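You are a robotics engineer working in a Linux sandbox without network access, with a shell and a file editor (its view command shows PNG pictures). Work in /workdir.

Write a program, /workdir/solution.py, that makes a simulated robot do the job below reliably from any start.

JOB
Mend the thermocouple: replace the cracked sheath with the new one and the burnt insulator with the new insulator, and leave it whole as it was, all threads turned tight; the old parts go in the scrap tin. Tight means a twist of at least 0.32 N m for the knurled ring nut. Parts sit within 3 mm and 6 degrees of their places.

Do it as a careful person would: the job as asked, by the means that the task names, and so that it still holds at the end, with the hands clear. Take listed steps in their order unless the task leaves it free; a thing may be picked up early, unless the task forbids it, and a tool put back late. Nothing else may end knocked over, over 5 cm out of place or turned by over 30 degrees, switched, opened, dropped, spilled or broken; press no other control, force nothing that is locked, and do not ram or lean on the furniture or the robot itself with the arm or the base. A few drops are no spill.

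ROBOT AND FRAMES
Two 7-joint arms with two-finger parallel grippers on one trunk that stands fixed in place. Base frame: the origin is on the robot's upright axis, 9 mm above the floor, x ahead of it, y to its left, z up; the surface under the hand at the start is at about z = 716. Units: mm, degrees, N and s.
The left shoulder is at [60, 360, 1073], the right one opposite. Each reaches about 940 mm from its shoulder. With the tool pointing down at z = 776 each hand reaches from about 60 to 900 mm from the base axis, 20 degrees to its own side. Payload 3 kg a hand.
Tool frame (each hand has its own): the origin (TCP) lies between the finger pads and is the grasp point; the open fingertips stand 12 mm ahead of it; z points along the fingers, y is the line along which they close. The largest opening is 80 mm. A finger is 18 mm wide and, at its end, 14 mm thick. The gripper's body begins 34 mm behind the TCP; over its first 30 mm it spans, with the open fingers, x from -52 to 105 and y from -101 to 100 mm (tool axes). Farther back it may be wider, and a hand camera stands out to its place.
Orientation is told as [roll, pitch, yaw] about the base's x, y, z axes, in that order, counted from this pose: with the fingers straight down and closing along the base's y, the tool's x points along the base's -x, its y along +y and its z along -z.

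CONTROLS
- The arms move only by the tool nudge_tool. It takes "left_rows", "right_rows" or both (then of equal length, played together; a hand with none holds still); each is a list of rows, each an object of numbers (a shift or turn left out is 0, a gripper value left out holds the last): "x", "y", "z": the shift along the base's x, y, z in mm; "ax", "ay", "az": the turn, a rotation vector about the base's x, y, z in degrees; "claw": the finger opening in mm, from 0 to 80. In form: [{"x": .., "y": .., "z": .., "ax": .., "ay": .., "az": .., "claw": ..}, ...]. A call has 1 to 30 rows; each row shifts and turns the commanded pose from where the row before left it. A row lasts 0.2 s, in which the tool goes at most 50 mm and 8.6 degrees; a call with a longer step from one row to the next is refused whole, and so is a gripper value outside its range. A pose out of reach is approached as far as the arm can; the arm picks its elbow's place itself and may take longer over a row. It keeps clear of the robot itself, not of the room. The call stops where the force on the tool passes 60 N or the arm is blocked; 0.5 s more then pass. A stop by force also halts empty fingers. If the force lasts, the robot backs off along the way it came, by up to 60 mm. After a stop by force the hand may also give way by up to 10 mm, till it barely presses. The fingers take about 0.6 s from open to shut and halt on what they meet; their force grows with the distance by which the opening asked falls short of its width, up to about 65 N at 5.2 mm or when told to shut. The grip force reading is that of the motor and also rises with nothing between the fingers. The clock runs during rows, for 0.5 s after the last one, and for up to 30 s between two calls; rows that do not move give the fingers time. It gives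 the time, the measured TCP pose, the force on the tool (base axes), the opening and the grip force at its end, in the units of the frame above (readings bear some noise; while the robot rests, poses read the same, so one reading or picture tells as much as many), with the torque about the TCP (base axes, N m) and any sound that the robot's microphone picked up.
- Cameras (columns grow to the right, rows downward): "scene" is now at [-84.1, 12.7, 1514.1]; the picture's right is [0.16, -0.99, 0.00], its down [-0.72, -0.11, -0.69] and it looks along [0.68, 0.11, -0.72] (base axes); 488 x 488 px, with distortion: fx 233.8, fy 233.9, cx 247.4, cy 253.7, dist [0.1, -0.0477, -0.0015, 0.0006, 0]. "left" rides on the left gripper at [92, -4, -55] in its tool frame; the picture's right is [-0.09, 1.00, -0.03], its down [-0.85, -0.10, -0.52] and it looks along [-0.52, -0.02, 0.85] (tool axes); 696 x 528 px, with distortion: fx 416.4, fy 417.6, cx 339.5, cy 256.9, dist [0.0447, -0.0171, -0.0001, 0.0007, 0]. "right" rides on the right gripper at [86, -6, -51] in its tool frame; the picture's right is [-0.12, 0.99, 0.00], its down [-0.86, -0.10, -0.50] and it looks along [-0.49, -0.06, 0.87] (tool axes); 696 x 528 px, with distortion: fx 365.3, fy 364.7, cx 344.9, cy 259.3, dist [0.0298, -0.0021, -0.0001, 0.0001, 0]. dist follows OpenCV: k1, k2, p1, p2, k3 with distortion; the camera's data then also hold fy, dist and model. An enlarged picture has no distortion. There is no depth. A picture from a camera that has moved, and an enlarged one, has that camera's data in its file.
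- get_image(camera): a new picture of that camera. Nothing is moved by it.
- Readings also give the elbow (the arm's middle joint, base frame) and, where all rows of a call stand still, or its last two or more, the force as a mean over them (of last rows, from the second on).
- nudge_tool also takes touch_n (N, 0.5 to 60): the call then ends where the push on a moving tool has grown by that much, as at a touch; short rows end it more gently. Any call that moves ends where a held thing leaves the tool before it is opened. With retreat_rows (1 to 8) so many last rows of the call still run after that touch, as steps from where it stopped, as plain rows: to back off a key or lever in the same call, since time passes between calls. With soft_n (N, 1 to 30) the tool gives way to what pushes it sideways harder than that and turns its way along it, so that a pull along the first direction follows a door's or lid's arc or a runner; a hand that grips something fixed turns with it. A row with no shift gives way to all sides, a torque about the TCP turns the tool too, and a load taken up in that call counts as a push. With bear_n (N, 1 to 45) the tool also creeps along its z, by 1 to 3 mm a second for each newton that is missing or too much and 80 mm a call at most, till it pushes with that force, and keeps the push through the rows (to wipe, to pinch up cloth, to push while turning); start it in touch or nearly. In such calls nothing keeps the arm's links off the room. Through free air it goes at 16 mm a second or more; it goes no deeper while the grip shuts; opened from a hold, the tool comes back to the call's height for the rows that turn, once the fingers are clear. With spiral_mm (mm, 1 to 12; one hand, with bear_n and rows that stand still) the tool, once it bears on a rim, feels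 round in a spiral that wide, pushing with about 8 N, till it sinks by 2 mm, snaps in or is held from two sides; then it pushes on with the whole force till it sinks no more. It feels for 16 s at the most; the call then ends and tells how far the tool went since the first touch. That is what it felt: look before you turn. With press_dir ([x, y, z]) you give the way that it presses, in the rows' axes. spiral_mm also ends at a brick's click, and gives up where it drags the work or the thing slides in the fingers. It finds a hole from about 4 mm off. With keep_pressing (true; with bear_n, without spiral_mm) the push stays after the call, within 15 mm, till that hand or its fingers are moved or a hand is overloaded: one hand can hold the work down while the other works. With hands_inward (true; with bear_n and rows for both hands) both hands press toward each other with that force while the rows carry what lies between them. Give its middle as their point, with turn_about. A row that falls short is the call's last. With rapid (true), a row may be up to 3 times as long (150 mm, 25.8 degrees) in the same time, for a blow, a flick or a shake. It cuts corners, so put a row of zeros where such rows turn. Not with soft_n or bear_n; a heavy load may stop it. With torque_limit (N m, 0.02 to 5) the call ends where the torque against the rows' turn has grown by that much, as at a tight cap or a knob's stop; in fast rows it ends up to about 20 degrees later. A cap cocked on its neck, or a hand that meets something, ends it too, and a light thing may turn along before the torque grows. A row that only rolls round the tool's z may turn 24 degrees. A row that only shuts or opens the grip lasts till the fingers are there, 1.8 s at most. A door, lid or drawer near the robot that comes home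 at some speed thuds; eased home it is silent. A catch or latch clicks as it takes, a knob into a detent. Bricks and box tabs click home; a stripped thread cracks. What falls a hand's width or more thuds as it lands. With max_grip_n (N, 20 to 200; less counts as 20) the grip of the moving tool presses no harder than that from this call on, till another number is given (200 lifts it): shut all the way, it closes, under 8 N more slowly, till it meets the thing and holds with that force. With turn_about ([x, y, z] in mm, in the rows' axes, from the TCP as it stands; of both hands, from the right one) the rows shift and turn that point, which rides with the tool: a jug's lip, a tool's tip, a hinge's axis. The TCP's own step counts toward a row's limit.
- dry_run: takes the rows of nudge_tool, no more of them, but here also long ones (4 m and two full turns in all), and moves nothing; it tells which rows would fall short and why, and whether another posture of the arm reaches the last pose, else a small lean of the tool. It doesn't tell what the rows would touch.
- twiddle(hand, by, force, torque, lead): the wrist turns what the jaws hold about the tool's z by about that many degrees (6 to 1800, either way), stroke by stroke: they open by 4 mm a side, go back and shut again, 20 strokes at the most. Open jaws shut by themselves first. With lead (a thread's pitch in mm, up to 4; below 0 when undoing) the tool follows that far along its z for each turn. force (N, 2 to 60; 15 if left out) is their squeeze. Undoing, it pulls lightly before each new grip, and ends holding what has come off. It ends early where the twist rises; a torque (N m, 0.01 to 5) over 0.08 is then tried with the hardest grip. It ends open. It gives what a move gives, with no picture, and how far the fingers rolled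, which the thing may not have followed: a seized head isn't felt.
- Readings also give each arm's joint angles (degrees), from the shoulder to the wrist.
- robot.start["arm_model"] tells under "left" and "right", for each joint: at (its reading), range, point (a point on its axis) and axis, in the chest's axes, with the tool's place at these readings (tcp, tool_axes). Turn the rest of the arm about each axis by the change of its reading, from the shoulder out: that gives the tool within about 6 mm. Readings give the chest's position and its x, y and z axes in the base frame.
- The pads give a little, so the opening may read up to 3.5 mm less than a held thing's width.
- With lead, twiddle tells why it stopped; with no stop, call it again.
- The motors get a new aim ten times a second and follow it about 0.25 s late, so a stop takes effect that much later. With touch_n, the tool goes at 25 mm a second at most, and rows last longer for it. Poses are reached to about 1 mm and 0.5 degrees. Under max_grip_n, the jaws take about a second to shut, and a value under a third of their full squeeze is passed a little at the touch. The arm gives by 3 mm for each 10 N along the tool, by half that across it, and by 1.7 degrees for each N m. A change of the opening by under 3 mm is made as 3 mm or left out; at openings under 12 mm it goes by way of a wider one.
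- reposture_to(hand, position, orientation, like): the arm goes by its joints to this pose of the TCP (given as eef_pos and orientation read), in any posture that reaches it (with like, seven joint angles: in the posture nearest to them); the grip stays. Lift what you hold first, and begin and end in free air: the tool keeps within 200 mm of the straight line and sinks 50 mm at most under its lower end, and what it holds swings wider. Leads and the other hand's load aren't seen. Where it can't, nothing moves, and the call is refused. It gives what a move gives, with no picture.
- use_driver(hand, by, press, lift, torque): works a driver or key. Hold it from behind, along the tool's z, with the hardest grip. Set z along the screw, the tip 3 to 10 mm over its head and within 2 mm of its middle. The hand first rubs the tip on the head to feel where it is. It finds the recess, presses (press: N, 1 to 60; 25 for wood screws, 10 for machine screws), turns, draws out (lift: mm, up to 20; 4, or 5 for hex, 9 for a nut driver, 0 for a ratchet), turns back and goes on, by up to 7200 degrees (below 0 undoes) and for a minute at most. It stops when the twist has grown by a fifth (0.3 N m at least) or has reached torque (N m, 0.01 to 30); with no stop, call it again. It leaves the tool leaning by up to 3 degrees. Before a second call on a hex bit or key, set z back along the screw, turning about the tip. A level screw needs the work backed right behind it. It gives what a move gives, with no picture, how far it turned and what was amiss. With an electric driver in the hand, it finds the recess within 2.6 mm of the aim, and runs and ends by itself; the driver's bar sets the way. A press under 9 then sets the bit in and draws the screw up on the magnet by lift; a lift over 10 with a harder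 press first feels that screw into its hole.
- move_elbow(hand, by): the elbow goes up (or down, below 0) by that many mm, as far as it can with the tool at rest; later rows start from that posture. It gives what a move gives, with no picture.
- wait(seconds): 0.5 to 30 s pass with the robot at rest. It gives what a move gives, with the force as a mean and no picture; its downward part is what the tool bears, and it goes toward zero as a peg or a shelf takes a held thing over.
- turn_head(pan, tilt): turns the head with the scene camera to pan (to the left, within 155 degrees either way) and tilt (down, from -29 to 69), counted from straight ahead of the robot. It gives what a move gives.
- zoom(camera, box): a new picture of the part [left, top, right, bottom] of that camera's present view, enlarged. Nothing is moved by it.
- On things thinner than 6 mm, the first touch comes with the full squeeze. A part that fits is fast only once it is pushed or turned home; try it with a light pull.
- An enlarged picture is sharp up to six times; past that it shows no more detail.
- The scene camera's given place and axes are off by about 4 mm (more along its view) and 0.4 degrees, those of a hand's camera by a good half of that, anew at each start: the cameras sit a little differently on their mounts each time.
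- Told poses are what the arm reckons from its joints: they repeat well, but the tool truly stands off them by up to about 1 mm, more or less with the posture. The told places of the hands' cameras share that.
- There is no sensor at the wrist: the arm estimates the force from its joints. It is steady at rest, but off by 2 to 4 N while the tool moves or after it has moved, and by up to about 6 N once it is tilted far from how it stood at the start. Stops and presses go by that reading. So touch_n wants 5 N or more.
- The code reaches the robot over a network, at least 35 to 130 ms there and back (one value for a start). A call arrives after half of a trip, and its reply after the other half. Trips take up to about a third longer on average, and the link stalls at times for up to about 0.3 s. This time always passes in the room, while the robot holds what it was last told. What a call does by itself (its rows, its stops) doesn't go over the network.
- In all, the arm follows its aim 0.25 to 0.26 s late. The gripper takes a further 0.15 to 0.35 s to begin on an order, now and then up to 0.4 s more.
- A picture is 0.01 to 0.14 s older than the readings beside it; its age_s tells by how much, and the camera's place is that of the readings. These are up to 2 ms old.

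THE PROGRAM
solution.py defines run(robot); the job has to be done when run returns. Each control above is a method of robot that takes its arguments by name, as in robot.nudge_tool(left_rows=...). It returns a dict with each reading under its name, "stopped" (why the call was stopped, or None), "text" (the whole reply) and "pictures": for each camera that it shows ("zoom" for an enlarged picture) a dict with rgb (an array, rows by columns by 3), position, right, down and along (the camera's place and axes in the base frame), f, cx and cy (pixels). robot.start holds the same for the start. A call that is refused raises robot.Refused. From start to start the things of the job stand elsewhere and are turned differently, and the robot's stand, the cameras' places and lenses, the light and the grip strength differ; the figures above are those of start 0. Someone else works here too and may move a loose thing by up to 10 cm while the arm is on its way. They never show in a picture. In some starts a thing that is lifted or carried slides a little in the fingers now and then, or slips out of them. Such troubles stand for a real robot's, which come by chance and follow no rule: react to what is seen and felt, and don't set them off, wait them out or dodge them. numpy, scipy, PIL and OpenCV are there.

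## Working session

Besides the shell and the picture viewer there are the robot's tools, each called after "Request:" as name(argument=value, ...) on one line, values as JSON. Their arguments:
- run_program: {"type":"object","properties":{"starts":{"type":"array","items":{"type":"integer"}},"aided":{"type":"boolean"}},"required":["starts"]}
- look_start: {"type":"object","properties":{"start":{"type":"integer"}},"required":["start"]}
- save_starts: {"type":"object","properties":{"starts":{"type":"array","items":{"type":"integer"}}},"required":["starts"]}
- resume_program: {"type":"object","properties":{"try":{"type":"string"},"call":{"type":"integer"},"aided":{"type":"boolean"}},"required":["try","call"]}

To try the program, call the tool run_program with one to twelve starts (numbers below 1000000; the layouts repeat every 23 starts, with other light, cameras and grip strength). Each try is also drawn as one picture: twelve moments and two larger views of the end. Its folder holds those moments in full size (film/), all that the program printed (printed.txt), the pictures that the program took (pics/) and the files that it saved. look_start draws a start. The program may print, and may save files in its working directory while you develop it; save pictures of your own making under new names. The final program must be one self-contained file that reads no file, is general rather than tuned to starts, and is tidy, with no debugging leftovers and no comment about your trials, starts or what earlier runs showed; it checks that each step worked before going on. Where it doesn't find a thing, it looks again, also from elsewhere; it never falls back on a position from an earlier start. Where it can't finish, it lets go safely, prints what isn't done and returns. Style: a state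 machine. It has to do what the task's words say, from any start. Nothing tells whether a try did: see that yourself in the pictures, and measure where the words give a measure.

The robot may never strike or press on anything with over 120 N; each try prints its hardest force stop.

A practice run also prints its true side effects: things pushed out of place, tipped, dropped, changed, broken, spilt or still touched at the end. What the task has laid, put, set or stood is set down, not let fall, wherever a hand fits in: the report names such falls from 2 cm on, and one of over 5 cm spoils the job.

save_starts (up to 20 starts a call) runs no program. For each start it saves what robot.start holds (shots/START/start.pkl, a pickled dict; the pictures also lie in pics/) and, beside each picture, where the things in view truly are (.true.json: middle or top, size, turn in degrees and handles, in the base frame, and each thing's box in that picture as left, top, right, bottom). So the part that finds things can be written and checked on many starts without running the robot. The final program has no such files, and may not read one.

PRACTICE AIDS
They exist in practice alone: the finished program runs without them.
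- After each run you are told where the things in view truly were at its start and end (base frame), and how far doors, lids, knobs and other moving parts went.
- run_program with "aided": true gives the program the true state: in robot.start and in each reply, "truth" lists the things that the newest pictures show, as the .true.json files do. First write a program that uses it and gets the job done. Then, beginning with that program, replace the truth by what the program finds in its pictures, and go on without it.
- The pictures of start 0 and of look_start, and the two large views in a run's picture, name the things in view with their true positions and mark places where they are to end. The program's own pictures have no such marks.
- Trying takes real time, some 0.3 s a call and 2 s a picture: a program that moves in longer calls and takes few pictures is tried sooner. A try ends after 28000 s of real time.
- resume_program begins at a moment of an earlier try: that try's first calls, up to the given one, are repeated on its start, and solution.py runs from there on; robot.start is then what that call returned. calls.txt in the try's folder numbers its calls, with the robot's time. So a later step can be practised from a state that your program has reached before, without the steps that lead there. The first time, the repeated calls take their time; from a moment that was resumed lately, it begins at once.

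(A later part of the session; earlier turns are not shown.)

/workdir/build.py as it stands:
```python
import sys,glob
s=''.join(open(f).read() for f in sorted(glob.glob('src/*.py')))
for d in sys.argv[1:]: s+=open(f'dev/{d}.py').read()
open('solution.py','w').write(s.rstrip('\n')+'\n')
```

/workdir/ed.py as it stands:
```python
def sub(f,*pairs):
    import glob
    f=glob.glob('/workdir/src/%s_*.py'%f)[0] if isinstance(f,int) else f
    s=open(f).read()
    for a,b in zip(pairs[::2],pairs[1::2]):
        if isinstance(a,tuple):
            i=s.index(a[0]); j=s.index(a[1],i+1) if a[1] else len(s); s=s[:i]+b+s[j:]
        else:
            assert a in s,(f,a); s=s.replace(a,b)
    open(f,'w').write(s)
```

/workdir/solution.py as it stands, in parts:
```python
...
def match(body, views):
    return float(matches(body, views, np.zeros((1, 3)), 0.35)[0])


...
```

Request:
run_program(starts=[110,200,201,202,203,204,205,206,207,208])

```text
start 110: the program ran to its end; ended at 1278 s after 664 calls; force stops 0; side effects: none; picture: runs/025_start110/film.png
truly, at the start (base frame, mm): insulator middle [700.0, 218.0, 737.0], turned -51.0 degrees; sheath middle [682.0, 82.0, 773.0], turned 67.0 degrees; knurled ring nut middle [754.0, 105.0, 787.0], turned -89.0 degrees; cracked sheath middle [754.0, 105.0, 834.0], turned -89.0 degrees; scrap tin top [754.0, -209.0, 729.0], turned -77.0 degrees; scrap tin middle [754.0, -209.0, 742.0], turned -77.0 degrees
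truly, at the end (base frame, mm): sheath middle [754.0, 104.0, 834.0], turned 38.0 degrees; knurled ring nut middle [754.0, 105.0, 787.0], turned -35.0 degrees; cracked sheath middle [756.0, -229.0, 744.0], turned 16.0 degrees; burnt insulator middle [757.0, -162.0, 742.0], turned -122.0 degrees; scrap tin top [754.0, -209.0, 729.0], turned -77.0 degrees
DONE 2

start 200: the program ran to its end; ended at 858 s after 423 calls; force stops 0; side effects: none; picture: runs/025_start200/film.png
truly, at the start (base frame, mm): insulator middle [536.0, 390.0, 739.0], turned 72.0 degrees; sheath middle [722.0, 239.0, 774.0], turned -153.0 degrees; knurled ring nut middle [735.0, 138.0, 787.0], turned -80.0 degrees; cracked sheath middle [735.0, 138.0, 832.0], turned -80.0 degrees; scrap tin top [698.0, -68.0, 731.0], turned -116.0 degrees; scrap tin middle [698.0, -68.0, 743.0], turned -116.0 degrees; peg board middle [654.0, 428.0, 743.0], turned -105.0 degrees
truly, at the end (base frame, mm): sheath middle [735.0, 138.0, 832.0], turned -167.0 degrees; knurled ring nut middle [735.0, 138.0, 787.0], turned -121.0 degrees; cracked sheath middle [685.0, -85.0, 745.0], turned -30.0 degrees; burnt insulator middle [719.0, -24.0, 743.0], turned -35.0 degrees; scrap tin top [698.0, -68.0, 731.0], turned -116.0 degrees
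DONE 0

start 201: the program ran to its end; ended at 1125 s after 591 calls; force stops 0; side effects: none; picture: runs/025_start201/film.png
truly, at the start (base frame, mm): insulator middle [685.0, 130.0, 732.0], turned 164.0 degrees; sheath middle [755.0, 247.0, 764.0], turned 31.0 degrees; knurled ring nut middle [791.0, 127.0, 776.0], turned -82.0 degrees; cracked sheath middle [791.0, 127.0, 820.0], turned -82.0 degrees; scrap tin top [761.0, -102.0, 724.0], turned -89.0 degrees; peg board middle [727.0, 414.0, 735.0], turned -52.0 degrees; scrap tin middle [761.0, -102.0, 735.0], turned -89.0 degrees
truly, at the end (base frame, mm): sheath middle [790.0, 127.0, 820.0], turned -45.0 degrees; knurled ring nut middle [791.0, 127.0, 776.0], turned 147.0 degrees; cracked sheath middle [751.0, -79.0, 738.0], turned 1.0 degrees; burnt insulator middle [774.0, -149.0, 735.0], turned -172.0 degrees; scrap tin top [761.0, -102.0, 724.0], turned -89.0 degrees
DONE 0

start 202: the program ran to its end; ended at 1128 s after 606 calls; force stops 0; side effects: none; picture: runs/025_start202/film.png
truly, at the start (base frame, mm): insulator middle [700.0, 218.0, 737.0], turned -51.0 degrees; sheath middle [682.0, 82.0, 773.0], turned 67.0 degrees; knurled ring nut middle [754.0, 105.0, 787.0], turned -89.0 degrees; cracked sheath middle [754.0, 105.0, 834.0], turned -89.0 degrees; scrap tin top [754.0, -209.0, 729.0], turned -77.0 degrees; peg board middle [664.0, 393.0, 742.0], turned -46.0 degrees; scrap tin middle [754.0, -209.0, 742.0], turned -77.0 degrees
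truly, at the end (base frame, mm): sheath middle [755.0, 104.0, 834.0], turned 98.0 degrees; knurled ring nut middle [754.0, 105.0, 787.0], turned 95.0 degrees; cracked sheath middle [768.0, -224.0, 744.0], turned 77.0 degrees; burnt insulator middle [759.0, -166.0, 742.0], turned 3.0 degrees; scrap tin top [754.0, -209.0, 729.0], turned -77.0 degrees
DONE 0

start 203: the program ran to its end; ended at 1052 s after 569 calls; force stops 0; side effects: none; picture: runs/025_start203/film.png
truly, at the start (base frame, mm): insulator middle [841.0, -104.0, 732.0], turned 90.0 degrees; sheath middle [622.0, 147.0, 783.0], turned -10.0 degrees; knurled ring nut middle [770.0, -86.0, 782.0], turned -91.0 degrees; cracked sheath middle [770.0, -86.0, 826.0], turned -91.0 degrees; scrap tin top [785.0, -359.0, 729.0], turned -144.0 degrees; peg board middle [636.0, 103.0, 740.0], turned -104.0 degrees
truly, at the end (base frame, mm): sheath middle [770.0, -85.0, 826.0], turned -24.0 degrees; knurled ring nut middle [770.0, -86.0, 782.0], turned 64.0 degrees; cracked sheath middle [807.0, -339.0, 742.0], turned 119.0 degrees; burnt insulator middle [782.0, -393.0, 740.0], turned -139.0 degrees; scrap tin top [787.0, -359.0, 729.0], turned -144.0 degrees
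DONE 0

start 204: the program ran to its end; ended at 1287 s after 768 calls; force stops 0; side effects: none; picture: runs/025_start204/film.png
truly, at the start (base frame, mm): insulator middle [828.0, 359.0, 748.0], turned 123.0 degrees; sheath middle [720.0, 35.0, 769.0], turned -60.0 degrees; knurled ring nut middle [805.0, 68.0, 781.0], turned -100.0 degrees; cracked sheath middle [805.0, 68.0, 826.0], turned -100.0 degrees; scrap tin top [731.0, -240.0, 727.0], turned -113.0 degrees; scrap tin middle [731.0, -240.0, 740.0], turned -113.0 degrees
truly, at the end (base frame, mm): sheath middle [805.0, 68.0, 826.0], turned -90.0 degrees; knurled ring nut middle [805.0, 68.0, 781.0], turned 150.0 degrees; cracked sheath middle [748.0, -222.0, 741.0], turned 152.0 degrees; burnt insulator middle [712.0, -284.0, 739.0], turned -41.0 degrees; scrap tin top [731.0, -240.0, 727.0], turned -113.0 degrees
DONE 0

start 205: the program ran to its end; ended at 955 s after 517 calls; force stops 0; side effects: none; picture: runs/025_start205/film.png
truly, at the start (base frame, mm): insulator middle [571.0, 205.0, 758.0], turned 74.0 degrees; sheath middle [629.0, 164.0, 790.0], turned 108.0 degrees; knurled ring nut middle [770.0, -34.0, 789.0], turned -87.0 degrees; cracked sheath middle [770.0, -34.0, 832.0], turned -87.0 degrees; scrap tin top [772.0, -237.0, 738.0], turned -78.0 degrees; peg board middle [631.0, 171.0, 749.0], turned -80.0 degrees
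truly, at the end (base frame, mm): sheath middle [770.0, -34.0, 832.0], turned 152.0 degrees; knurled ring nut middle [770.0, -34.0, 789.0], turned -122.0 degrees; cracked sheath middle [770.0, -262.0, 751.0], turned 15.0 degrees; burnt insulator middle [762.0, -193.0, 749.0], turned -86.0 degrees; scrap tin top [772.0, -237.0, 738.0], turned -78.0 degrees
DONE 0

start 206: the program ran to its end; ended at 961 s after 510 calls; force stops 0; side effects: none; picture: runs/025_start206/film.png
truly, at the start (base frame, mm): insulator middle [628.0, 186.0, 729.0], turned 84.0 degrees; sheath middle [816.0, 96.0, 762.0], turned -11.0 degrees; knurled ring nut middle [757.0, -57.0, 775.0], turned -88.0 degrees; cracked sheath middle [757.0, -57.0, 819.0], turned -88.0 degrees; scrap tin top [661.0, -276.0, 722.0], turned -67.0 degrees
truly, at the end (base frame, mm): sheath middle [756.0, -57.0, 819.0], turned -41.0 degrees; knurled ring nut middle [757.0, -57.0, 775.0], turned -76.0 degrees; cracked sheath middle [673.0, -295.0, 736.0], turned 14.0 degrees; burnt insulator middle [644.0, -232.0, 734.0], turned 172.0 degrees; scrap tin top [661.0, -276.0, 722.0], turned -67.0 degrees
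DONE 0

start 207: the program ran to its end; ended at 1225 s after 664 calls; force stops 0; side effects: none; picture: runs/025_start207/film.png
truly, at the start (base frame, mm): insulator middle [591.0, 337.0, 741.0], turned 83.0 degrees; sheath middle [854.0, 221.0, 760.0], turned 12.0 degrees; knurled ring nut middle [787.0, 62.0, 772.0], turned -83.0 degrees; cracked sheath middle [787.0, 62.0, 816.0], turned -83.0 degrees; scrap tin top [711.0, -139.0, 720.0], turned -92.0 degrees; peg board middle [628.0, 281.0, 731.0], turned -100.0 degrees; scrap tin middle [711.0, -139.0, 733.0], turned -92.0 degrees
truly, at the end (base frame, mm): sheath middle [786.0, 62.0, 816.0], turned -2.0 degrees; knurled ring nut middle [787.0, 62.0, 772.0], turned -31.0 degrees; cracked sheath middle [710.0, -115.0, 734.0], turned 90.0 degrees; burnt insulator middle [697.0, -170.0, 732.0], turned -97.0 degrees; scrap tin top [711.0, -139.0, 720.0], turned -92.0 degrees
DONE 0

start 208: the program ran to its end; ended at 1097 s after 623 calls; force stops 0; side effects: none; picture: runs/025_start208/film.png
truly, at the start (base frame, mm): insulator middle [678.0, 255.0, 742.0], turned 123.0 degrees; sheath middle [749.0, 251.0, 789.0], turned 129.0 degrees; knurled ring nut middle [785.0, -13.0, 788.0], turned -93.0 degrees; cracked sheath middle [785.0, -13.0, 831.0], turned -93.0 degrees; scrap tin top [799.0, -242.0, 735.0], turned -79.0 degrees; scrap tin middle [799.0, -242.0, 746.0], turned -79.0 degrees
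truly, at the end (base frame, mm): sheath middle [785.0, -13.0, 831.0], turned 40.0 degrees; knurled ring nut middle [785.0, -13.0, 788.0], turned -10.0 degrees; cracked sheath middle [810.0, -265.0, 748.0], turned -37.0 degrees; burnt insulator middle [791.0, -211.0, 746.0], turned -141.0 degrees; scrap tin top [799.0, -242.0, 735.0], turned -79.0 degrees
DONE 0
```

```bash
cd /workdir && ./sb 025 | grep -v "END DONE {}" ; python t_thread.py '025*'; cat t_thread.py; grep -h "thread_on\|feel_round" runs/025_*/log.txt | grep -o "thread_on([a-z]*) -> [^ ]*\|feel_round() -> [^ ]*" | awk '{printf "%s%s ", substr($1,1,1), $3}'; echo; grep -B3 -A3 Setback runs/025_start110/log.txt | cut -c1-220
```

```text
--- runs/025_start110
#255 taking the ring nut off: the ring nut did not come up
#458 putting the ring nut back: the left hand was stopped in row 4 (left hand): the held thing left the tool; the commanded pose is now the measured one
#661 END DONE {'UNDO_NUT': 1, 'FIT_NUT': 1} cpu 79
--- runs/025_start200
--- runs/025_start201
--- runs/025_start202
--- runs/025_start203
--- runs/025_start204
--- runs/025_start205
--- runs/025_start206
--- runs/025_start207
--- runs/025_start208
025_start110 undo 5.88 tight 5.76 rest [5.43] foot end-home 0.1 rise -0.39 [(-70, 'N', -0.14), (-70, 'N', 0.0), (-39, 's', -0.86), (-2, 's', -1.23)]
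025_start200 undo 5.01 tight 5.06 rest [3.25] foot end-home -0.1 rise -0.52 [(-80, 'N', -0.2), (-79, 'N', -0.04), (-71, 's', -1.02), (-2, 's', -0.46)]
025_start201 undo 7.18 tight 7.10 rest [4.84] foot end-home 0.1 rise 0.16 [(-59, 'N', 0.4), (-60, 'N', 0.67), (-52, 's', 0.99), (-1, 's', -0.21)]
025_start202 undo 5.76 tight 5.69 rest [4.39] foot end-home 0.0 rise -0.7 [(-70, 'N', -0.25), (-70, 'N', -0.01), (-22, 's', -0.63), (-2, 's', -0.36)]
025_start203 undo 6.68 tight 6.57 rest [5.46] foot end-home 0.1 rise -0.12 [(-60, 'N', -0.23), (-59, 'N', 0.29), (-26, 's', -1.36), (0, 's', -0.61)]
025_start204 undo 6.10 tight 6.14 rest [4.16] foot end-home -0.1 rise -0.38 [(-40, 'N', -0.09), (-38, 's', -0.65), (-15, 's', -0.56), (-1, 's', -0.6)]
025_start205 undo 5.18 tight 5.20 rest [2.31] foot end-home -0.0 rise 0.17 [(-55, 'N', -0.43), (-54, 'N', -0.03), (-11, 's', -0.84), (-2, 's', 0.02)]
025_start206 undo 5.16 tight 5.12 rest [6.77] foot end-home 0.0 rise 0.34 [(-60, 'N', -0.07), (-59, 'N', 0.0), (-51, 's', 0.01), (0, 's', 0.08)]
025_start207 undo 6.52 tight 6.87 rest [5.47] foot end-home -0.4 rise -0.3 [(-11, 's', 0.33), (-16, 's', -0.25), (-12, 's', -0.44), (-6, 's', -0.14)]
025_start208 undo 6.28 tight 6.22 rest [7.62] foot end-home 0.0 rise 0.99 [(-46, 'N', -0.01), (-45, 'N', 0.39), (-44, 's', -0.67), (-1, 's', -0.94)]
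import re,sys,glob
for d in sorted(glob.glob('runs/'+sys.argv[1])):
    st=None; un=0; ti=0; z=[]; rest=[]; last=[]; rise=None
    for l in open(d+'/log.txt'):
        if l.startswith('=='): st=l.split()[1]
        m=re.search(r'stroke\([-\d., ]+\) -> \(([-\d.]+), (\w+).*?\[\s*[-\d.]+\s+[-\d.]+\s+([\d.]+)\s*\] gap.*? T\[.*?, .*?, (.*?)\]',l)
        if m:
            a=float(m[1])
            if st=='UNDO_NUT': un+=a; z0=z[0] if z else float(m[3])-a/360; z=[z0]
            else: ti+=a; last.append((round(a),m[2][0],float(m[4]))); zf=float(m[3])
        m=re.search(r'thread_on\(\w+\) -> ([-\d.]+)',l)
        if m and st=='FIT_NUT': rest.append(float(m[1]))
        m=re.search(r'sight_seat.*ring nut.* -> ([-\d.]+)',l)
        if m and st=='VERIFY': rise=float(m[1])
    if last: print(d[5:],'undo %.2f tight %.2f'%(un/360,-ti/360),'rest',rest,'foot end-home %.1f'%(zf-z[0]),'rise',rise,last[-4:])
t0.79 t4.52 t0.71 t0.42 tRAISED t5.43 t0.72 t0.90 t0.47 t3.25 t1.21 t-1.19 t4.84 t0.45 t0.78 t13.09 t7.39 t0.33 t4.39 t2.06 t0.63 t5.46 t-0.34 t0.42 t-0.21 t4.16 t0.11 t0.20 t0.45 t2.31 t1.79 t0.92 t2.51 t6.77 t1.48 t0.62 t5.47 t0.45 t0.39 t7.62 
  #250 comes_off() -> False [754.7 104.5 781.6] gap 47.3 F[-1.2 -2.3  1.3] T[0.11, -0.12, 0.33] err[-0.2  0.4  0.6] q[-3. 52. 23. 92. 66. 28. 60.] m[] 0.0s
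  #254 stroke(-70.00) -> (45.12, None) [754.6 104.5 781.7] gap 46.6 F[-2.  -3.1 -0.7] T[0.19, -0.15, 0.24] err[-0.2  0.2 -0.3] q[-3. 52. 24. 92. 66. 27. 60.] m[] 0.0s
  #255 comes_off() -> True [754.6 104.5 781.7] gap 46.6 F[-1.5 -1.7 -0.3] T[0.26, -0.14, 0.23] err[-0.1  0.1 -0.2] q[-3. 52. 23. 92. 66. 27. 60.] m[] 0.0s
Setback while taking the ring nut off: the ring nut did not come up
== RECOVER #256 t=421 cpu=23
  #263 sight_seat(left, <ring nut MOUNTED>, h-180/l-15.0) -> 5.41  m['0.51', '10.69'] 0.4s
== UNDO_NUT #279 t=465 cpu=29
--
  #452 next_leg((B([753.7 104.7 776. ] tilt 0.0@0)), (Grip(lean=50, depth=5.5, offset=(0.0, 0.0, 0.0), cost=0.0, skew=0.0, sweep=0.0)), (left)) -> Leg(2.4 left (50, 5.5, (0.0, 0.0, 0.0)) S(0.1 [598. -90. 741.] h-105/l50.
  #456 take(<ring nut HELD>) -> None gap 46.9 F[-3.5 -3.1 -0.3] T[0.24, -0.31, 0.29] err[ 0.4 -0.3  0.4] q[25. 55.  9. 90. 68. 44. 49.] wrist 90 m['0.78', '10.95'] 0.2s
  #458 thread_on(left) -> RAISED gap 15.6 F[-0.8 -2.6 -0.7] T[-0.02, -0.18, 0.07] err[0. 0. 0.] q[24. 38.  8. 99. 63. 49. 60.] m[] 0.1s
Setback while putting the ring nut back: the left hand was stopped in row 4 (left hand): the held thing left the tool; the commanded pose is now the measured one
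== RECOVER #458 t=844 cpu=61
  #465 sight_seat(left, <ring nut MOUNTED>, h-180/l-15.0) -> inf  m['0.14'] 0.4s
  #468 sight_seat(left, <ring nut MOUNTED>, h-110/l-15.0) -> inf  m['0.19'] 0.4s
```

```bash
cd /workdir && grep -B5 -A6 "thread_on([a-z]*) -> 13.09" runs/025_start202/log.txt | cut -c1-250; echo; grep -B4 -A2 "thread_on([a-z]*) -> 4.52" runs/025_start110/log.txt | cut -c1-250; ./py show.py 025_start110 255 258 | cut -c1-220
```

```text
  #381 sight_loose(left, <sound insulator LOOSE>, h120/l0.0) -> None B([632.8 160.9 727.4] tilt 0.0@0) m['0.81', '0.81', '10.87'] 0.4s
  #381 next_leg((B([754.6 104.3 836.8] tilt 0.0@0)), (107 items), None) -> Leg(2.5 left (0, 6, (0, 0, 0)) S(0.1 [633. 161. 746.] h120/l0.0 q[ 24.  41.  -5. 112.   7.  28. -45.]) -> S(1.8 [755. 104. 855.] h150/l0.0 q[15. 49.  7. 77. -6. 55. -7.]) True
  #386 take(<sound insulator HELD>) -> None gap 14.8 F[-0.9  1.9  2.5] T[-0.38, -0.12, 0.26] err[-0.1 -0.2  0.8] q[ 18.  40.   1. 112.  -1.  28. -40.] wrist 168 m['0.82', '10.88'] 0.2s
  #389 sight_load(left) -> None in tool: top [ 0.3  0.2 -4.9] axis lean -0.1 y -0.2 m['0.47', '0.46', '0.46'] 0.3s
  #391 sight_tip(left) -> [ 0.3 -0.2  0. ]  m['0.67'] 0.1s
  #395 thread_on(left) -> 13.09 gap 14.5 F[-0.9  0.6  1.5] T[-0.17, 0.09, 0.06] err[-0.8  0.9  0. ] q[ 23.  47.  -4.  77.   3.  56. -11.] m['0.47', '0.46', '0.46', '0.67'] 0.5s
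  #398 sight_load(left) -> None in tool: top [ 0.4  0.3 -4.8] axis lean -0.1 y -0.2 m['0.44', '0.41', '0.41'] 0.2s
  #400 sight_tip(left) -> [0.4 0.1 0. ]  m['0.67'] 0.1s
  #404 thread_on(left) -> 7.39 gap 14.5 F[-1.3  0.7  2.1] T[-0.28, -0.08, 0.08] err[-1.   0.8  0. ] q[ 22.  48.  -3.  77.   3.  55. -11.] m['0.44', '0.41', '0.41', '0.67'] 0.4s
  #409 sight_seat(left, <sound insulator MOUNTED>, h150/l0.0) -> 0.58  m['0.54', '10.54'] 0.4s
== FIT_SHEATH #409 t=741 cpu=50
  #409 next_leg((B([754.6 104.3 787.4] tilt 0.0@0)), (18 items), None) -> Leg(2.1 left (0, 13, (0, 0, 0)) S(0.1 [681.  82. 810.] h150/l0.0 q[19. 43.  6. 96. -6. 42. -3.]) -> S(1.8 [755. 104. 870.] h-180/l0.0 q[20. 47. -0. 77.  0. 56. 20.]) True)  m[]

  #389 next_leg((B([753.7 104.7 810.8] tilt 0.0@0)), (107 items), None) -> Leg(2.8 left (42, 6, (0, 0, 0)) S(0.0 [597.  41. 745.] h60/l42.0 q[ 42.  49.  -3.  97. -50.  55. -42.]) -> S(2.6 [754. 105. 829.] h15/l42.0 q[ 21.  44.  -0.  95. -80.  23. -73
  #394 take(<sound insulator HELD>) -> None gap 14.6 F[ 0.2 -0.5  1.3] T[0.05, 0.08, -0.04] err[ 0.3  0.7 -0. ] q[ 37.  49.   3.  97. -55.  58. -40.] wrist 114 m['0.73', '10.77'] 0.2s
  #397 sight_load(left) -> None in tool: top [ 4.2 -0.5 -4. ] axis lean 42.0 y -0.2 m['0.40', '0.41', '0.41'] 0.2s
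  #399 sight_tip(left) -> [2.2 0.9 0. ]  m['0.56'] 0.1s
  #403 thread_on(left) -> 4.52 gap 14.6 F[-0.3  0.8  2.9] T[0.12, 0.08, -0.02] err[1.2 0.8 0. ] q[ 22.  44.  -2.  95. -79.  22. -74.] m['0.40', '0.41', '0.41', '0.56'] 0.4s
  #409 sight_seat(left, <sound insulator MOUNTED>, h15/l42.0) -> 1.17  m['0.56', '10.37'] 0.4s
  #409 next_leg((B([753.7 104.7 835.5] tilt 0.0@0)), (107 items), None) -> Leg(2.6 left (0, 6, (0, 0, 0)) S(0.3 [633. 161. 743.] h120/l0.0 q[ 24.  41.  -5. 112.   7.  27. -45.]) -> S(1.8 [754. 105. 854.] h30/l0.0 q[  25.   49.   -7.   77.    6.   55.
255 nudge_tool l 2 rows sum [0. 0. 4. 0. 0. 0.] claw [] {}
     t419 [753.6, 107.2, 803.8] [-0.1, 50.0, 109.8] F[-1.5, -1.7, -0.3] T[0.26, -0.14, 0.23] gap 46.6 
256 nudge_tool l 21 rows sum [  0.    0.  102.1   0.    0.    0. ] claw [] {'touch_n': 45}
     t421 [753.4, 107.7, 842.6] [0.0, 50.0, 110.0] F[-0.7, -2.5, -0.7] T[0.1, -0.11, 0.19] gap 25.5 stopped in row 9 (left hand): the held thing left the tool; the comman
257 nudge_tool l 1 rows sum [0 0 0 0 0 0] claw [] {}
     t422 [753.4, 107.5, 842.3] [-0.1, 50.0, 109.9] F[-1.7, -3.3, -1.2] T[0.12, -0.17, 0.29] gap 25.5 
258 nudge_tool l 1 rows sum [0 0 0 0 0 0] claw [0.0] {}
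     t423 [753.4, 107.5, 842.3] [-0.1, 50.0, 109.9] F[-1.7, -3.3, -1.2] T[0.12, -0.17, 0.29] gap 25.5 
```

```bash
cd /workdir && ./py show.py 025_start202 392 406 | cut -c1-200
```

```text
392 nudge_tool l 2 rows sum [ 1.  -0.3 -5.1  0.   0.   0. ] claw [] {}
     t720 [756.8, 104.0, 899.2] [-0.2, -0.2, -29.8] F[-0.2, 0.9, 3.4] T[-0.16, -0.03, 0.26] gap 14.8 
393 nudge_tool l 2 rows sum [-0.9 -0.2 -0.6  0.   0.   0. ] claw [] {}
     t721 [755.7, 104.0, 898.0] [-0.2, -0.2, -29.8] F[1.0, 0.0, 4.3] T[-0.09, 0.2, 0.17] gap 14.8 
394 nudge_tool l 4 rows sum [  0.   0. -16.   0.   0.   0.] claw [] {'touch_n': 10}
     t722 [755.0, 103.6, 881.4] [-0.2, -0.1, -29.8] F[-1.3, 1.4, 2.9] T[-0.19, 0.26, 0.22] gap 14.5 
395 nudge_tool l 13 rows sum [  0.   0. -26.   0.   0.   0.] claw [] {'touch_n': 7}
     t724 [755.0, 104.3, 873.0] [-0.2, -0.3, -29.8] F[-0.9, 0.6, 1.5] T[-0.17, 0.09, 0.06] gap 14.5 stopped in row 7 (left hand): the force on the tool changed by as much
396 nudge_tool l 6 rows sum [ 0.   0.  27.7  0.   0.   0. ] claw [] {'touch_n': 45}
     t726 [755.6, 103.4, 901.2] [-0.2, -0.2, -29.8] F[-0.5, -0.4, -2.3] T[-0.15, 0.08, -0.16] gap 14.5 
397 nudge_tool l 6 rows sum [-1.2  0.9 18.9 -0.1 -0.2  0. ] claw [] {}
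     t728 [754.6, 104.1, 919.4] [-0.2, -0.2, -29.8] F[-2.4, -0.2, 0.1] T[-0.17, -0.14, 0.06] gap 14.5 
398 zoom {'camera': 'left', 'box': [129, 235, 515, 528]}
399 nudge_tool l 2 rows sum [  0.2  -0.3 -15.5   0.    0.1   0. ] claw [] {}
     t729 [754.7, 104.1, 904.4] [-0.2, -0.2, -29.8] F[-1.9, 0.3, 1.0] T[-0.1, -0.17, 0.14] gap 14.5 
400 zoom {'camera': 'left', 'box': [32, 0, 625, 450]}
401 nudge_tool l 2 rows sum [ 0.5 -0.2 -5.5  0.   0.   0. ] claw [] {}
     t730 [754.8, 104.1, 898.3] [-0.2, -0.2, -29.8] F[-1.9, -0.4, 2.2] T[-0.13, -0.2, 0.07] gap 14.5 
402 nudge_tool l 2 rows sum [ 0.4 -0.2  0.6  0.   0.   0. ] claw [] {}
     t731 [755.9, 104.2, 899.3] [-0.2, -0.2, -29.8] F[-2.1, 0.1, 0.4] T[-0.06, -0.14, 0.12] gap 14.5 
403 nudge_tool l 4 rows sum [  0.    0.  -16.8   0.    0.    0. ] claw [] {'touch_n': 10}
     t732 [755.3, 104.2, 881.9] [-0.2, -0.2, -29.8] F[-1.3, 0.3, 2.2] T[-0.2, -0.24, 0.23] gap 14.5 
404 nudge_tool l 13 rows sum [  0.   0. -26.   0.   0.   0.] claw [] {'touch_n': 7}
     t735 [754.7, 104.2, 867.6] [-0.2, -0.3, -29.8] F[-1.3, 0.7, 2.1] T[-0.28, -0.08, 0.08] gap 14.5 stopped in row 10 (left hand): the force on the tool changed by as muc
405 nudge_tool l 1 rows sum [0 0 0 0 0 0] claw [30.421796863983946] {}
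     t736 [754.7, 104.3, 867.7] [-0.2, -0.2, -29.8] F[-1.2, 0.7, 2.3] T[-0.28, -0.06, 0.09] gap 30.4 
406 nudge_tool l 3 rows sum [ 0.  0. 20.  0.  0.  0.] claw [] {}
     t738 [755.5, 103.7, 888.0] [-0.2, -0.3, -29.8] F[-1.1, 0.0, 1.0] T[-0.28, -0.25, -0.01] gap 30.4 
```

```bash
cd /workdir && cat > e.py <<'E'
from ed import sub
sub(8, "        if match(slid, [view]) > match(steady, [view]) + 0.12:\n",
"""        doubt = 0.11 + np.linalg.norm(slid.middle - steady.middle) / 200
        if match(slid, [view]) > match(steady, [view]) + doubt:
""")
E
python e.py && python build.py && awk 'length>100' solution.py; python -m pyflakes solution.py 2>&1 | head; python -c "import solution" && grep -n "open(\|truth\|pickle\|import time" solution.py; grep -n "print(" solution.py; tail -4 solution.py; wc -l solution.py; md5sum solution.py | tee final.md5; cp solution.py solution_026.py
```

```text
python3.13: No module named pyflakes
1990:                print(f"Setback while {self.state.value}: {trouble}")
2217:            print("Not done: " + "; ".join(step.value for step in left) + ".")
2219:            print("The thermocouple is mended, and the old parts are in the scrap tin.")


def run(robot):
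    Job(robot).run()
2223 solution.py
47fea96a34302c40e8a505ddb265e105  solution.py
```

Request:
run_program(starts=[301,303,305,306,307,308,309,310,312,314])

```text
start 301: the program ran to its end; ended at 980 s after 476 calls; force stops 0; side effects: none; picture: runs/026_start301/film.png
truly, at the start (base frame, mm): insulator middle [616.0, 107.0, 747.0], turned -14.0 degrees; sheath middle [636.0, 199.0, 782.0], turned -148.0 degrees; knurled ring nut middle [755.0, 50.0, 781.0], turned -88.0 degrees; cracked sheath middle [755.0, 50.0, 828.0], turned -88.0 degrees; scrap tin top [814.0, -222.0, 724.0], turned -119.0 degrees; peg board middle [618.0, 202.0, 736.0], turned -83.0 degrees
truly, at the end (base frame, mm): sheath middle [755.0, 50.0, 828.0], turned -103.0 degrees; knurled ring nut middle [755.0, 50.0, 781.0], turned 2.0 degrees; cracked sheath middle [824.0, -207.0, 738.0], turned 150.0 degrees; burnt insulator middle [790.0, -264.0, 736.0], turned -118.0 degrees; scrap tin top [814.0, -222.0, 724.0], turned -119.0 degrees
The thermocouple is mended, and the old parts are in the scrap tin.

start 303: the program ran to its end; ended at 890 s after 446 calls; force stops 0; side effects: none; picture: runs/026_start303/film.png
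truly, at the start (base frame, mm): insulator middle [678.0, 185.0, 740.0], turned 165.0 degrees; sheath middle [811.0, 221.0, 790.0], turned 111.0 degrees; knurled ring nut middle [747.0, -98.0, 789.0], turned -99.0 degrees; cracked sheath middle [747.0, -98.0, 836.0], turned -99.0 degrees; scrap tin top [725.0, -270.0, 732.0], turned -107.0 degrees; scrap tin middle [725.0, -270.0, 745.0], turned -107.0 degrees; peg board middle [804.0, 184.0, 744.0], turned -120.0 degrees
truly, at the end (base frame, mm): sheath middle [746.0, -98.0, 836.0], turned -144.0 degrees; knurled ring nut middle [747.0, -98.0, 789.0], turned 50.0 degrees; cracked sheath middle [733.0, -253.0, 747.0], turned 96.0 degrees; burnt insulator middle [719.0, -300.0, 744.0], turned -54.0 degrees; scrap tin top [725.0, -270.0, 732.0], turned -107.0 degrees
The thermocouple is mended, and the old parts are in the scrap tin.

start 305: the program ran to its end; ended at 1225 s after 660 calls; force stops 0; side effects: none; picture: runs/026_start305/film.png
truly, at the start (base frame, mm): insulator middle [751.0, 271.0, 737.0], turned -117.0 degrees; sheath middle [698.0, 99.0, 770.0], turned 166.0 degrees; knurled ring nut middle [772.0, 146.0, 782.0], turned -77.0 degrees; cracked sheath middle [772.0, 146.0, 826.0], turned -77.0 degrees; scrap tin top [769.0, -198.0, 730.0], turned -79.0 degrees
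truly, at the end (base frame, mm): sheath middle [773.0, 146.0, 826.0], turned 136.0 degrees; knurled ring nut middle [772.0, 146.0, 782.0], turned -97.0 degrees; cracked sheath middle [768.0, -186.0, 743.0], turned 104.0 degrees; burnt insulator middle [776.0, -230.0, 741.0], turned 12.0 degrees; scrap tin top [769.0, -198.0, 730.0], turned -79.0 degrees
The thermocouple is mended, and the old parts are in the scrap tin.

start 306: the program ran to its end; ended at 884 s after 446 calls; force stops 0; side effects: none; picture: runs/026_start306/film.png
truly, at the start (base frame, mm): insulator middle [839.0, -265.0, 743.0], turned -81.0 degrees; sheath middle [645.0, -13.0, 779.0], turned 34.0 degrees; knurled ring nut middle [776.0, -203.0, 792.0], turned -94.0 degrees; cracked sheath middle [776.0, -203.0, 840.0], turned -94.0 degrees; scrap tin top [641.0, -299.0, 735.0], turned 117.0 degrees; scrap tin middle [641.0, -299.0, 747.0], turned 117.0 degrees; peg board middle [785.0, 83.0, 747.0], turned -105.0 degrees
truly, at the end (base frame, mm): sheath middle [775.0, -202.0, 840.0], turned 18.0 degrees; knurled ring nut middle [776.0, -203.0, 792.0], turned -61.0 degrees; cracked sheath middle [635.0, -274.0, 749.0], turned 29.0 degrees; burnt insulator middle [667.0, -342.0, 747.0], turned -169.0 degrees; scrap tin top [641.0, -299.0, 735.0], turned 117.0 degrees
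The thermocouple is mended, and the old parts are in the scrap tin.

start 307: the program ran to its end; ended at 1158 s after 649 calls; force stops 0; side effects: none; picture: runs/026_start307/film.png
truly, at the start (base frame, mm): insulator middle [790.0, 223.0, 759.0], turned -70.0 degrees; sheath middle [683.0, 7.0, 780.0], turned 173.0 degrees; knurled ring nut middle [760.0, -35.0, 793.0], turned -92.0 degrees; cracked sheath middle [760.0, -35.0, 840.0], turned -92.0 degrees; scrap tin top [682.0, -189.0, 737.0], turned -117.0 degrees; peg board middle [760.0, 187.0, 749.0], turned -128.0 degrees; scrap tin middle [682.0, -189.0, 749.0], turned -117.0 degrees
truly, at the end (base frame, mm): sheath middle [760.0, -35.0, 840.0], turned 143.0 degrees; knurled ring nut middle [760.0, -35.0, 793.0], turned -105.0 degrees; cracked sheath middle [690.0, -169.0, 751.0], turned 150.0 degrees; burnt insulator middle [662.0, -232.0, 749.0], turned -137.0 degrees; scrap tin top [682.0, -189.0, 737.0], turned -117.0 degrees
The thermocouple is mended, and the old parts are in the scrap tin.

start 308: the program ran to its end; ended at 1231 s after 647 calls; force stops 0; side effects: none; picture: runs/026_start308/film.png
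truly, at the start (base frame, mm): insulator middle [832.0, 187.0, 733.0], turned -54.0 degrees; sheath middle [647.0, 190.0, 765.0], turned 87.0 degrees; knurled ring nut middle [766.0, 7.0, 777.0], turned -90.0 degrees; cracked sheath middle [766.0, 7.0, 820.0], turned -90.0 degrees; scrap tin top [671.0, -180.0, 726.0], turned -35.0 degrees; peg board middle [702.0, 300.0, 737.0], turned -124.0 degrees; scrap tin middle [671.0, -180.0, 739.0], turned -35.0 degrees
truly, at the end (base frame, mm): sheath middle [767.0, 7.0, 820.0], turned -4.0 degrees; knurled ring nut middle [766.0, 7.0, 777.0], turned -89.0 degrees; cracked sheath middle [690.0, -189.0, 739.0], turned 62.0 degrees; burnt insulator middle [642.0, -141.0, 737.0], turned 46.0 degrees; scrap tin top [671.0, -180.0, 726.0], turned -35.0 degrees
The thermocouple is mended, and the old parts are in the scrap tin.

start 309: the program ran to its end; ended at 1208 s after 660 calls; force stops 0; side effects: none; picture: runs/026_start309/film.png
truly, at the start (base frame, mm): insulator middle [697.0, -27.0, 730.0], turned -147.0 degrees; sheath middle [771.0, 290.0, 778.0], turned 172.0 degrees; knurled ring nut middle [772.0, -74.0, 777.0], turned -95.0 degrees; cracked sheath middle [772.0, -74.0, 821.0], turned -95.0 degrees; scrap tin top [789.0, -369.0, 723.0], turned -96.0 degrees; peg board middle [789.0, 252.0, 734.0], turned -93.0 degrees; scrap tin middle [789.0, -369.0, 735.0], turned -96.0 degrees
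truly, at the end (base frame, mm): sheath middle [772.0, -74.0, 821.0], turned -97.0 degrees; knurled ring nut middle [772.0, -74.0, 777.0], turned 43.0 degrees; cracked sheath middle [784.0, -391.0, 737.0], turned 81.0 degrees; burnt insulator middle [794.0, -324.0, 734.0], turned -122.0 degrees; scrap tin top [789.0, -369.0, 723.0], turned -96.0 degrees
The thermocouple is mended, and the old parts are in the scrap tin.

start 310: the program ran to its end; ended at 1128 s after 594 calls; force stops 0; side effects: none; picture: runs/026_start310/film.png
truly, at the start (base frame, mm): insulator middle [699.0, 245.0, 730.0], turned 105.0 degrees; sheath middle [683.0, 187.0, 763.0], turned -1.0 degrees; knurled ring nut middle [750.0, 70.0, 775.0], turned -92.0 degrees; cracked sheath middle [750.0, 70.0, 819.0], turned -92.0 degrees; scrap tin top [814.0, -193.0, 723.0], turned -57.0 degrees; peg board middle [743.0, 365.0, 734.0], turned -87.0 degrees
truly, at the end (base frame, mm): sheath middle [750.0, 69.0, 819.0], turned 13.0 degrees; knurled ring nut middle [750.0, 70.0, 775.0], turned 80.0 degrees; cracked sheath middle [822.0, -206.0, 737.0], turned 119.0 degrees; burnt insulator middle [795.0, -169.0, 735.0], turned -154.0 degrees; scrap tin top [814.0, -193.0, 723.0], turned -57.0 degrees
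The thermocouple is mended, and the old parts are in the scrap tin.

start 312: the program ran to its end; ended at 1952 s after 898 calls; force stops 0; side effects: none; picture: runs/026_start312/film.png
truly, at the start (base frame, mm): insulator middle [751.0, 233.0, 740.0], turned 13.0 degrees; sheath middle [679.0, 360.0, 786.0], turned -172.0 degrees; knurled ring nut middle [791.0, 111.0, 785.0], turned -76.0 degrees; cracked sheath middle [791.0, 111.0, 829.0], turned -76.0 degrees; scrap tin top [834.0, -98.0, 732.0], turned -112.0 degrees
truly, at the end (base frame, mm): sheath middle [791.0, 115.0, 844.0], turned -179.0 degrees; knurled ring nut middle [681.0, -66.0, 738.0], turned 171.0 degrees; cracked sheath middle [820.0, -108.0, 745.0], turned 59.0 degrees; burnt insulator middle [859.0, -62.0, 743.0], turned -61.0 degrees; scrap tin top [834.0, -98.0, 732.0], turned -112.0 degrees
Setback while putting on the new sheath: the new sheath is not on its seat
Setback while taking stock after a setback: the new sheath is not to be seen
Setback while taking stock after a setback: the new sheath is not to be seen
Setback while taking stock after a setback: the new sheath is not to be seen
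Setback while taking stock after a setback: the new sheath is not to be seen
Setback while taking stock after a setback: the new sheath is not to be seen
Setback while taking stock after a setback: the new sheath is not to be seen
Setback while taking stock after a setback: the new sheath is not to be seen
Not done: putting on the new sheath; putting the ring nut back; turning the ring nut tight; checking the work.

start 314: the program ran to its end; ended at 1016 s after 551 calls; force stops 0; side effects: none; picture: runs/026_start314/film.png
truly, at the start (base frame, mm): insulator middle [753.0, 154.0, 734.0], turned 11.0 degrees; sheath middle [687.0, 0.0, 768.0], turned 118.0 degrees; knurled ring nut middle [760.0, 36.0, 780.0], turned -83.0 degrees; cracked sheath middle [760.0, 36.0, 826.0], turned -83.0 degrees; scrap tin top [791.0, -254.0, 726.0], turned -110.0 degrees; peg board middle [675.0, 295.0, 737.0], turned -79.0 degrees
truly, at the end (base frame, mm): sheath middle [760.0, 36.0, 826.0], turned 28.0 degrees; knurled ring nut middle [760.0, 36.0, 780.0], turned -71.0 degrees; cracked sheath middle [782.0, -269.0, 740.0], turned 119.0 degrees; burnt insulator middle [792.0, -222.0, 737.0], turned 83.0 degrees; scrap tin top [791.0, -255.0, 726.0], turned -110.0 degrees
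The thermocouple is mended, and the old parts are in the scrap tin.
```

```bash
cd /workdir; ls runs/026_start312/ ; ls runs/026_start312/pics | grep png | tr '\n' ' ' | cut -c1-3000; echo; wc -l runs/026_start312/calls.txt; sed -n 1,3p runs/026_start312/calls.txt | cut -c1-200; cat tile.py
```

```text
calls.txt
film
film.png
pics
printed.txt
solution.py
000_left.png 000_right.png 000_scene.png 003_right.png 006_right.png 008_right.png 012_left.png 014_left.png 016_left.png 023_zoom.png 027_zoom.png 033_zoom.png 037_zoom.png 038_left.png 042_zoom.png 043_left.png 046_zoom.png 047_left.png 050_zoom.png 053_zoom.png 298_zoom.png 317_zoom.png 319_zoom.png 328_zoom.png 332_zoom.png 340_zoom.png 351_zoom.png 368_zoom.png 370_zoom.png 380_zoom.png 387_zoom.png 390_zoom.png 395_zoom.png 397_zoom.png 406_zoom.png 409_zoom.png 412_zoom.png 417_zoom.png 419_zoom.png 428_zoom.png 430_zoom.png 434_zoom.png 439_zoom.png 441_zoom.png 451_zoom.png 453_zoom.png 456_zoom.png 462_zoom.png 464_zoom.png 474_zoom.png 478_zoom.png 482_zoom.png 485_zoom.png 490_right.png 492_right.png 494_right.png 498_left.png 500_left.png 502_left.png 506_right.png 508_right.png 510_right.png 513_left.png 515_left.png 517_left.png 521_zoom.png 525_zoom.png 529_right.png 531_right.png 533_right.png 536_left.png 538_left.png 540_left.png 544_zoom.png 548_zoom.png 556_zoom.png 558_zoom.png 563_right.png 565_right.png 567_right.png 571_left.png 574_left.png 576_left.png 580_right.png 582_right.png 584_right.png 587_left.png 589_left.png 591_left.png 594_right.png 597_right.png 599_right.png 603_left.png 605_left.png 607_left.png 611_zoom.png 614_zoom.png 623_zoom.png 625_zoom.png 630_right.png 632_right.png 634_right.png 639_left.png 641_left.png 643_left.png 647_right.png 649_right.png 652_right.png 655_left.png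 657_left.png 659_left.png 663_zoom.png 666_zoom.png 670_right.png 672_right.png 674_right.png 677_left.png 680_left.png 682_left.png 686_zoom.png 689_zoom.png 697_zoom.png 699_zoom.png 704_right.png 706_right.png 709_right.png 713_left.png 715_left.png 717_left.png 721_right.png 723_right.png 725_right.png 728_left.png 730_left.png 732_left.png 735_right.png 738_right.png 740_right.png 744_left.png 746_left.png 748_left.png 751_zoom.png 754_zoom.png 759_zoom.png 761_zoom.png 765_right.png 767_right.png 769_right.png 774_left.png 776_left.png 778_left.png 782_zoom.png 785_zoom.png 789_right.png 791_right.png 793_right.png 796_left.png 798_left.png 800_left.png 804_right.png 806_right.png 808_right.png 811_left.png 813_left.png 815_left.png 818_zoom.png 820_zoom.png 824_zoom.png 827_zoom.png 834_zoom.png 836_zoom.png 841_right.png 843_right.png 845_right.png 849_left.png 851_left.png 853_left.png 857_zoom.png 860_zoom.png 864_right.png 866_right.png 868_right.png 871_left.png 873_left.png 875_left.png 880_right.png 882_right.png 884_right.png 887_left.png 889_left.png 891_left.png 896_zoom.png 898_zoom.png 902_right.png 904_right.png 906_right.png 911_left.png 913_left.png 915_left.png 918_right.png 921_right.png 923_right.png 926_left.png 928_left.png 930_left.png 934_zoom.png 937_zoom.png 941_right.png 943_right.png 945_right.png 949_left.png 951_left.png 953_left.png 957_zoom.png 960_zoom.png 

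898 runs/026_start312/calls.txt
1 2.0 s nudge_tool
2 3.3 s nudge_tool
3 3.4 s get_image
import sys,cv2,numpy as np
# tile.py out cols scale files...   (hand pictures are turned upright)
out,cols,sc=sys.argv[1],int(sys.argv[2]),float(sys.argv[3])
ims=[]
for f in sys.argv[4:]:
    im=cv2.imread(f)
    if im.shape[1]==696: im=im[::-1,::-1]
    im=cv2.resize(im,None,fx=sc,fy=sc,interpolation=cv2.INTER_AREA)
    cv2.putText(im,f.split('/')[-1][:-4],(3,14),0,0.45,(0,255,255),1)
    ims.append(im)
H=max(i.shape[0] for i in ims);W=max(i.shape[1] for i in ims)
rows=(len(ims)+cols-1)//cols
o=np.zeros((rows*H,cols*W,3),np.uint8)
for k,i in enumerate(ims): o[k//cols*H:k//cols*H+i.shape[0],k%cols*W:k%cols*W+i.shape[1]]=i
cv2.imwrite(out,o)
```

```bash
cd /workdir && P=runs/026_start312/pics; python tile.py v/t.jpg 4 0.55 $P/406_zoom.png $P/428_zoom.png $P/451_zoom.png $P/453_zoom.png $P/456_zoom.png $P/462_zoom.png $P/464_zoom.png $P/474_zoom.png $P/478_zoom.png $P/482_zoom.png $P/485_zoom.png; sed -n 440,480p runs/026_start312/calls.txt | tr '\n' ';'
```

```text
440 844.0 s get_image;441 847.0 s nudge_tool;442 847.1 s get_image;443 852.2 s nudge_tool;444 855.2 s nudge_tool;445 856.4 s nudge_tool;446 856.5 s get_image;447 859.5 s nudge_tool;448 859.6 s get_image;449 862.7 s nudge_tool;450 862.8 s get_image;451 874.8 s nudge_tool;452 878.2 s nudge_tool;453 878.3 s get_image;454 881.4 s nudge_tool;455 881.4 s get_image;456 884.5 s nudge_tool;457 884.6 s get_image;458 889.9 s nudge_tool;459 893.3 s nudge_tool;460 893.4 s get_image;461 896.5 s nudge_tool;462 896.5 s get_image;463 899.6 s nudge_tool;464 899.7 s get_image;465 908.6 s nudge_tool;466 914.5 s nudge_tool;467 915.7 s nudge_tool;468 915.8 s zoom;469 922.8 s nudge_tool;470 923.6 s nudge_tool;471 923.7 s zoom;472 930.6 s nudge_tool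;473 931.8 s nudge_tool;474 933.0 s nudge_tool;475 933.1 s get_image;476 936.1 s nudge_tool;477 936.2 s get_image;478 939.3 s nudge_tool;479 939.4 s get_image;480 942.6 s nudge_tool;
```

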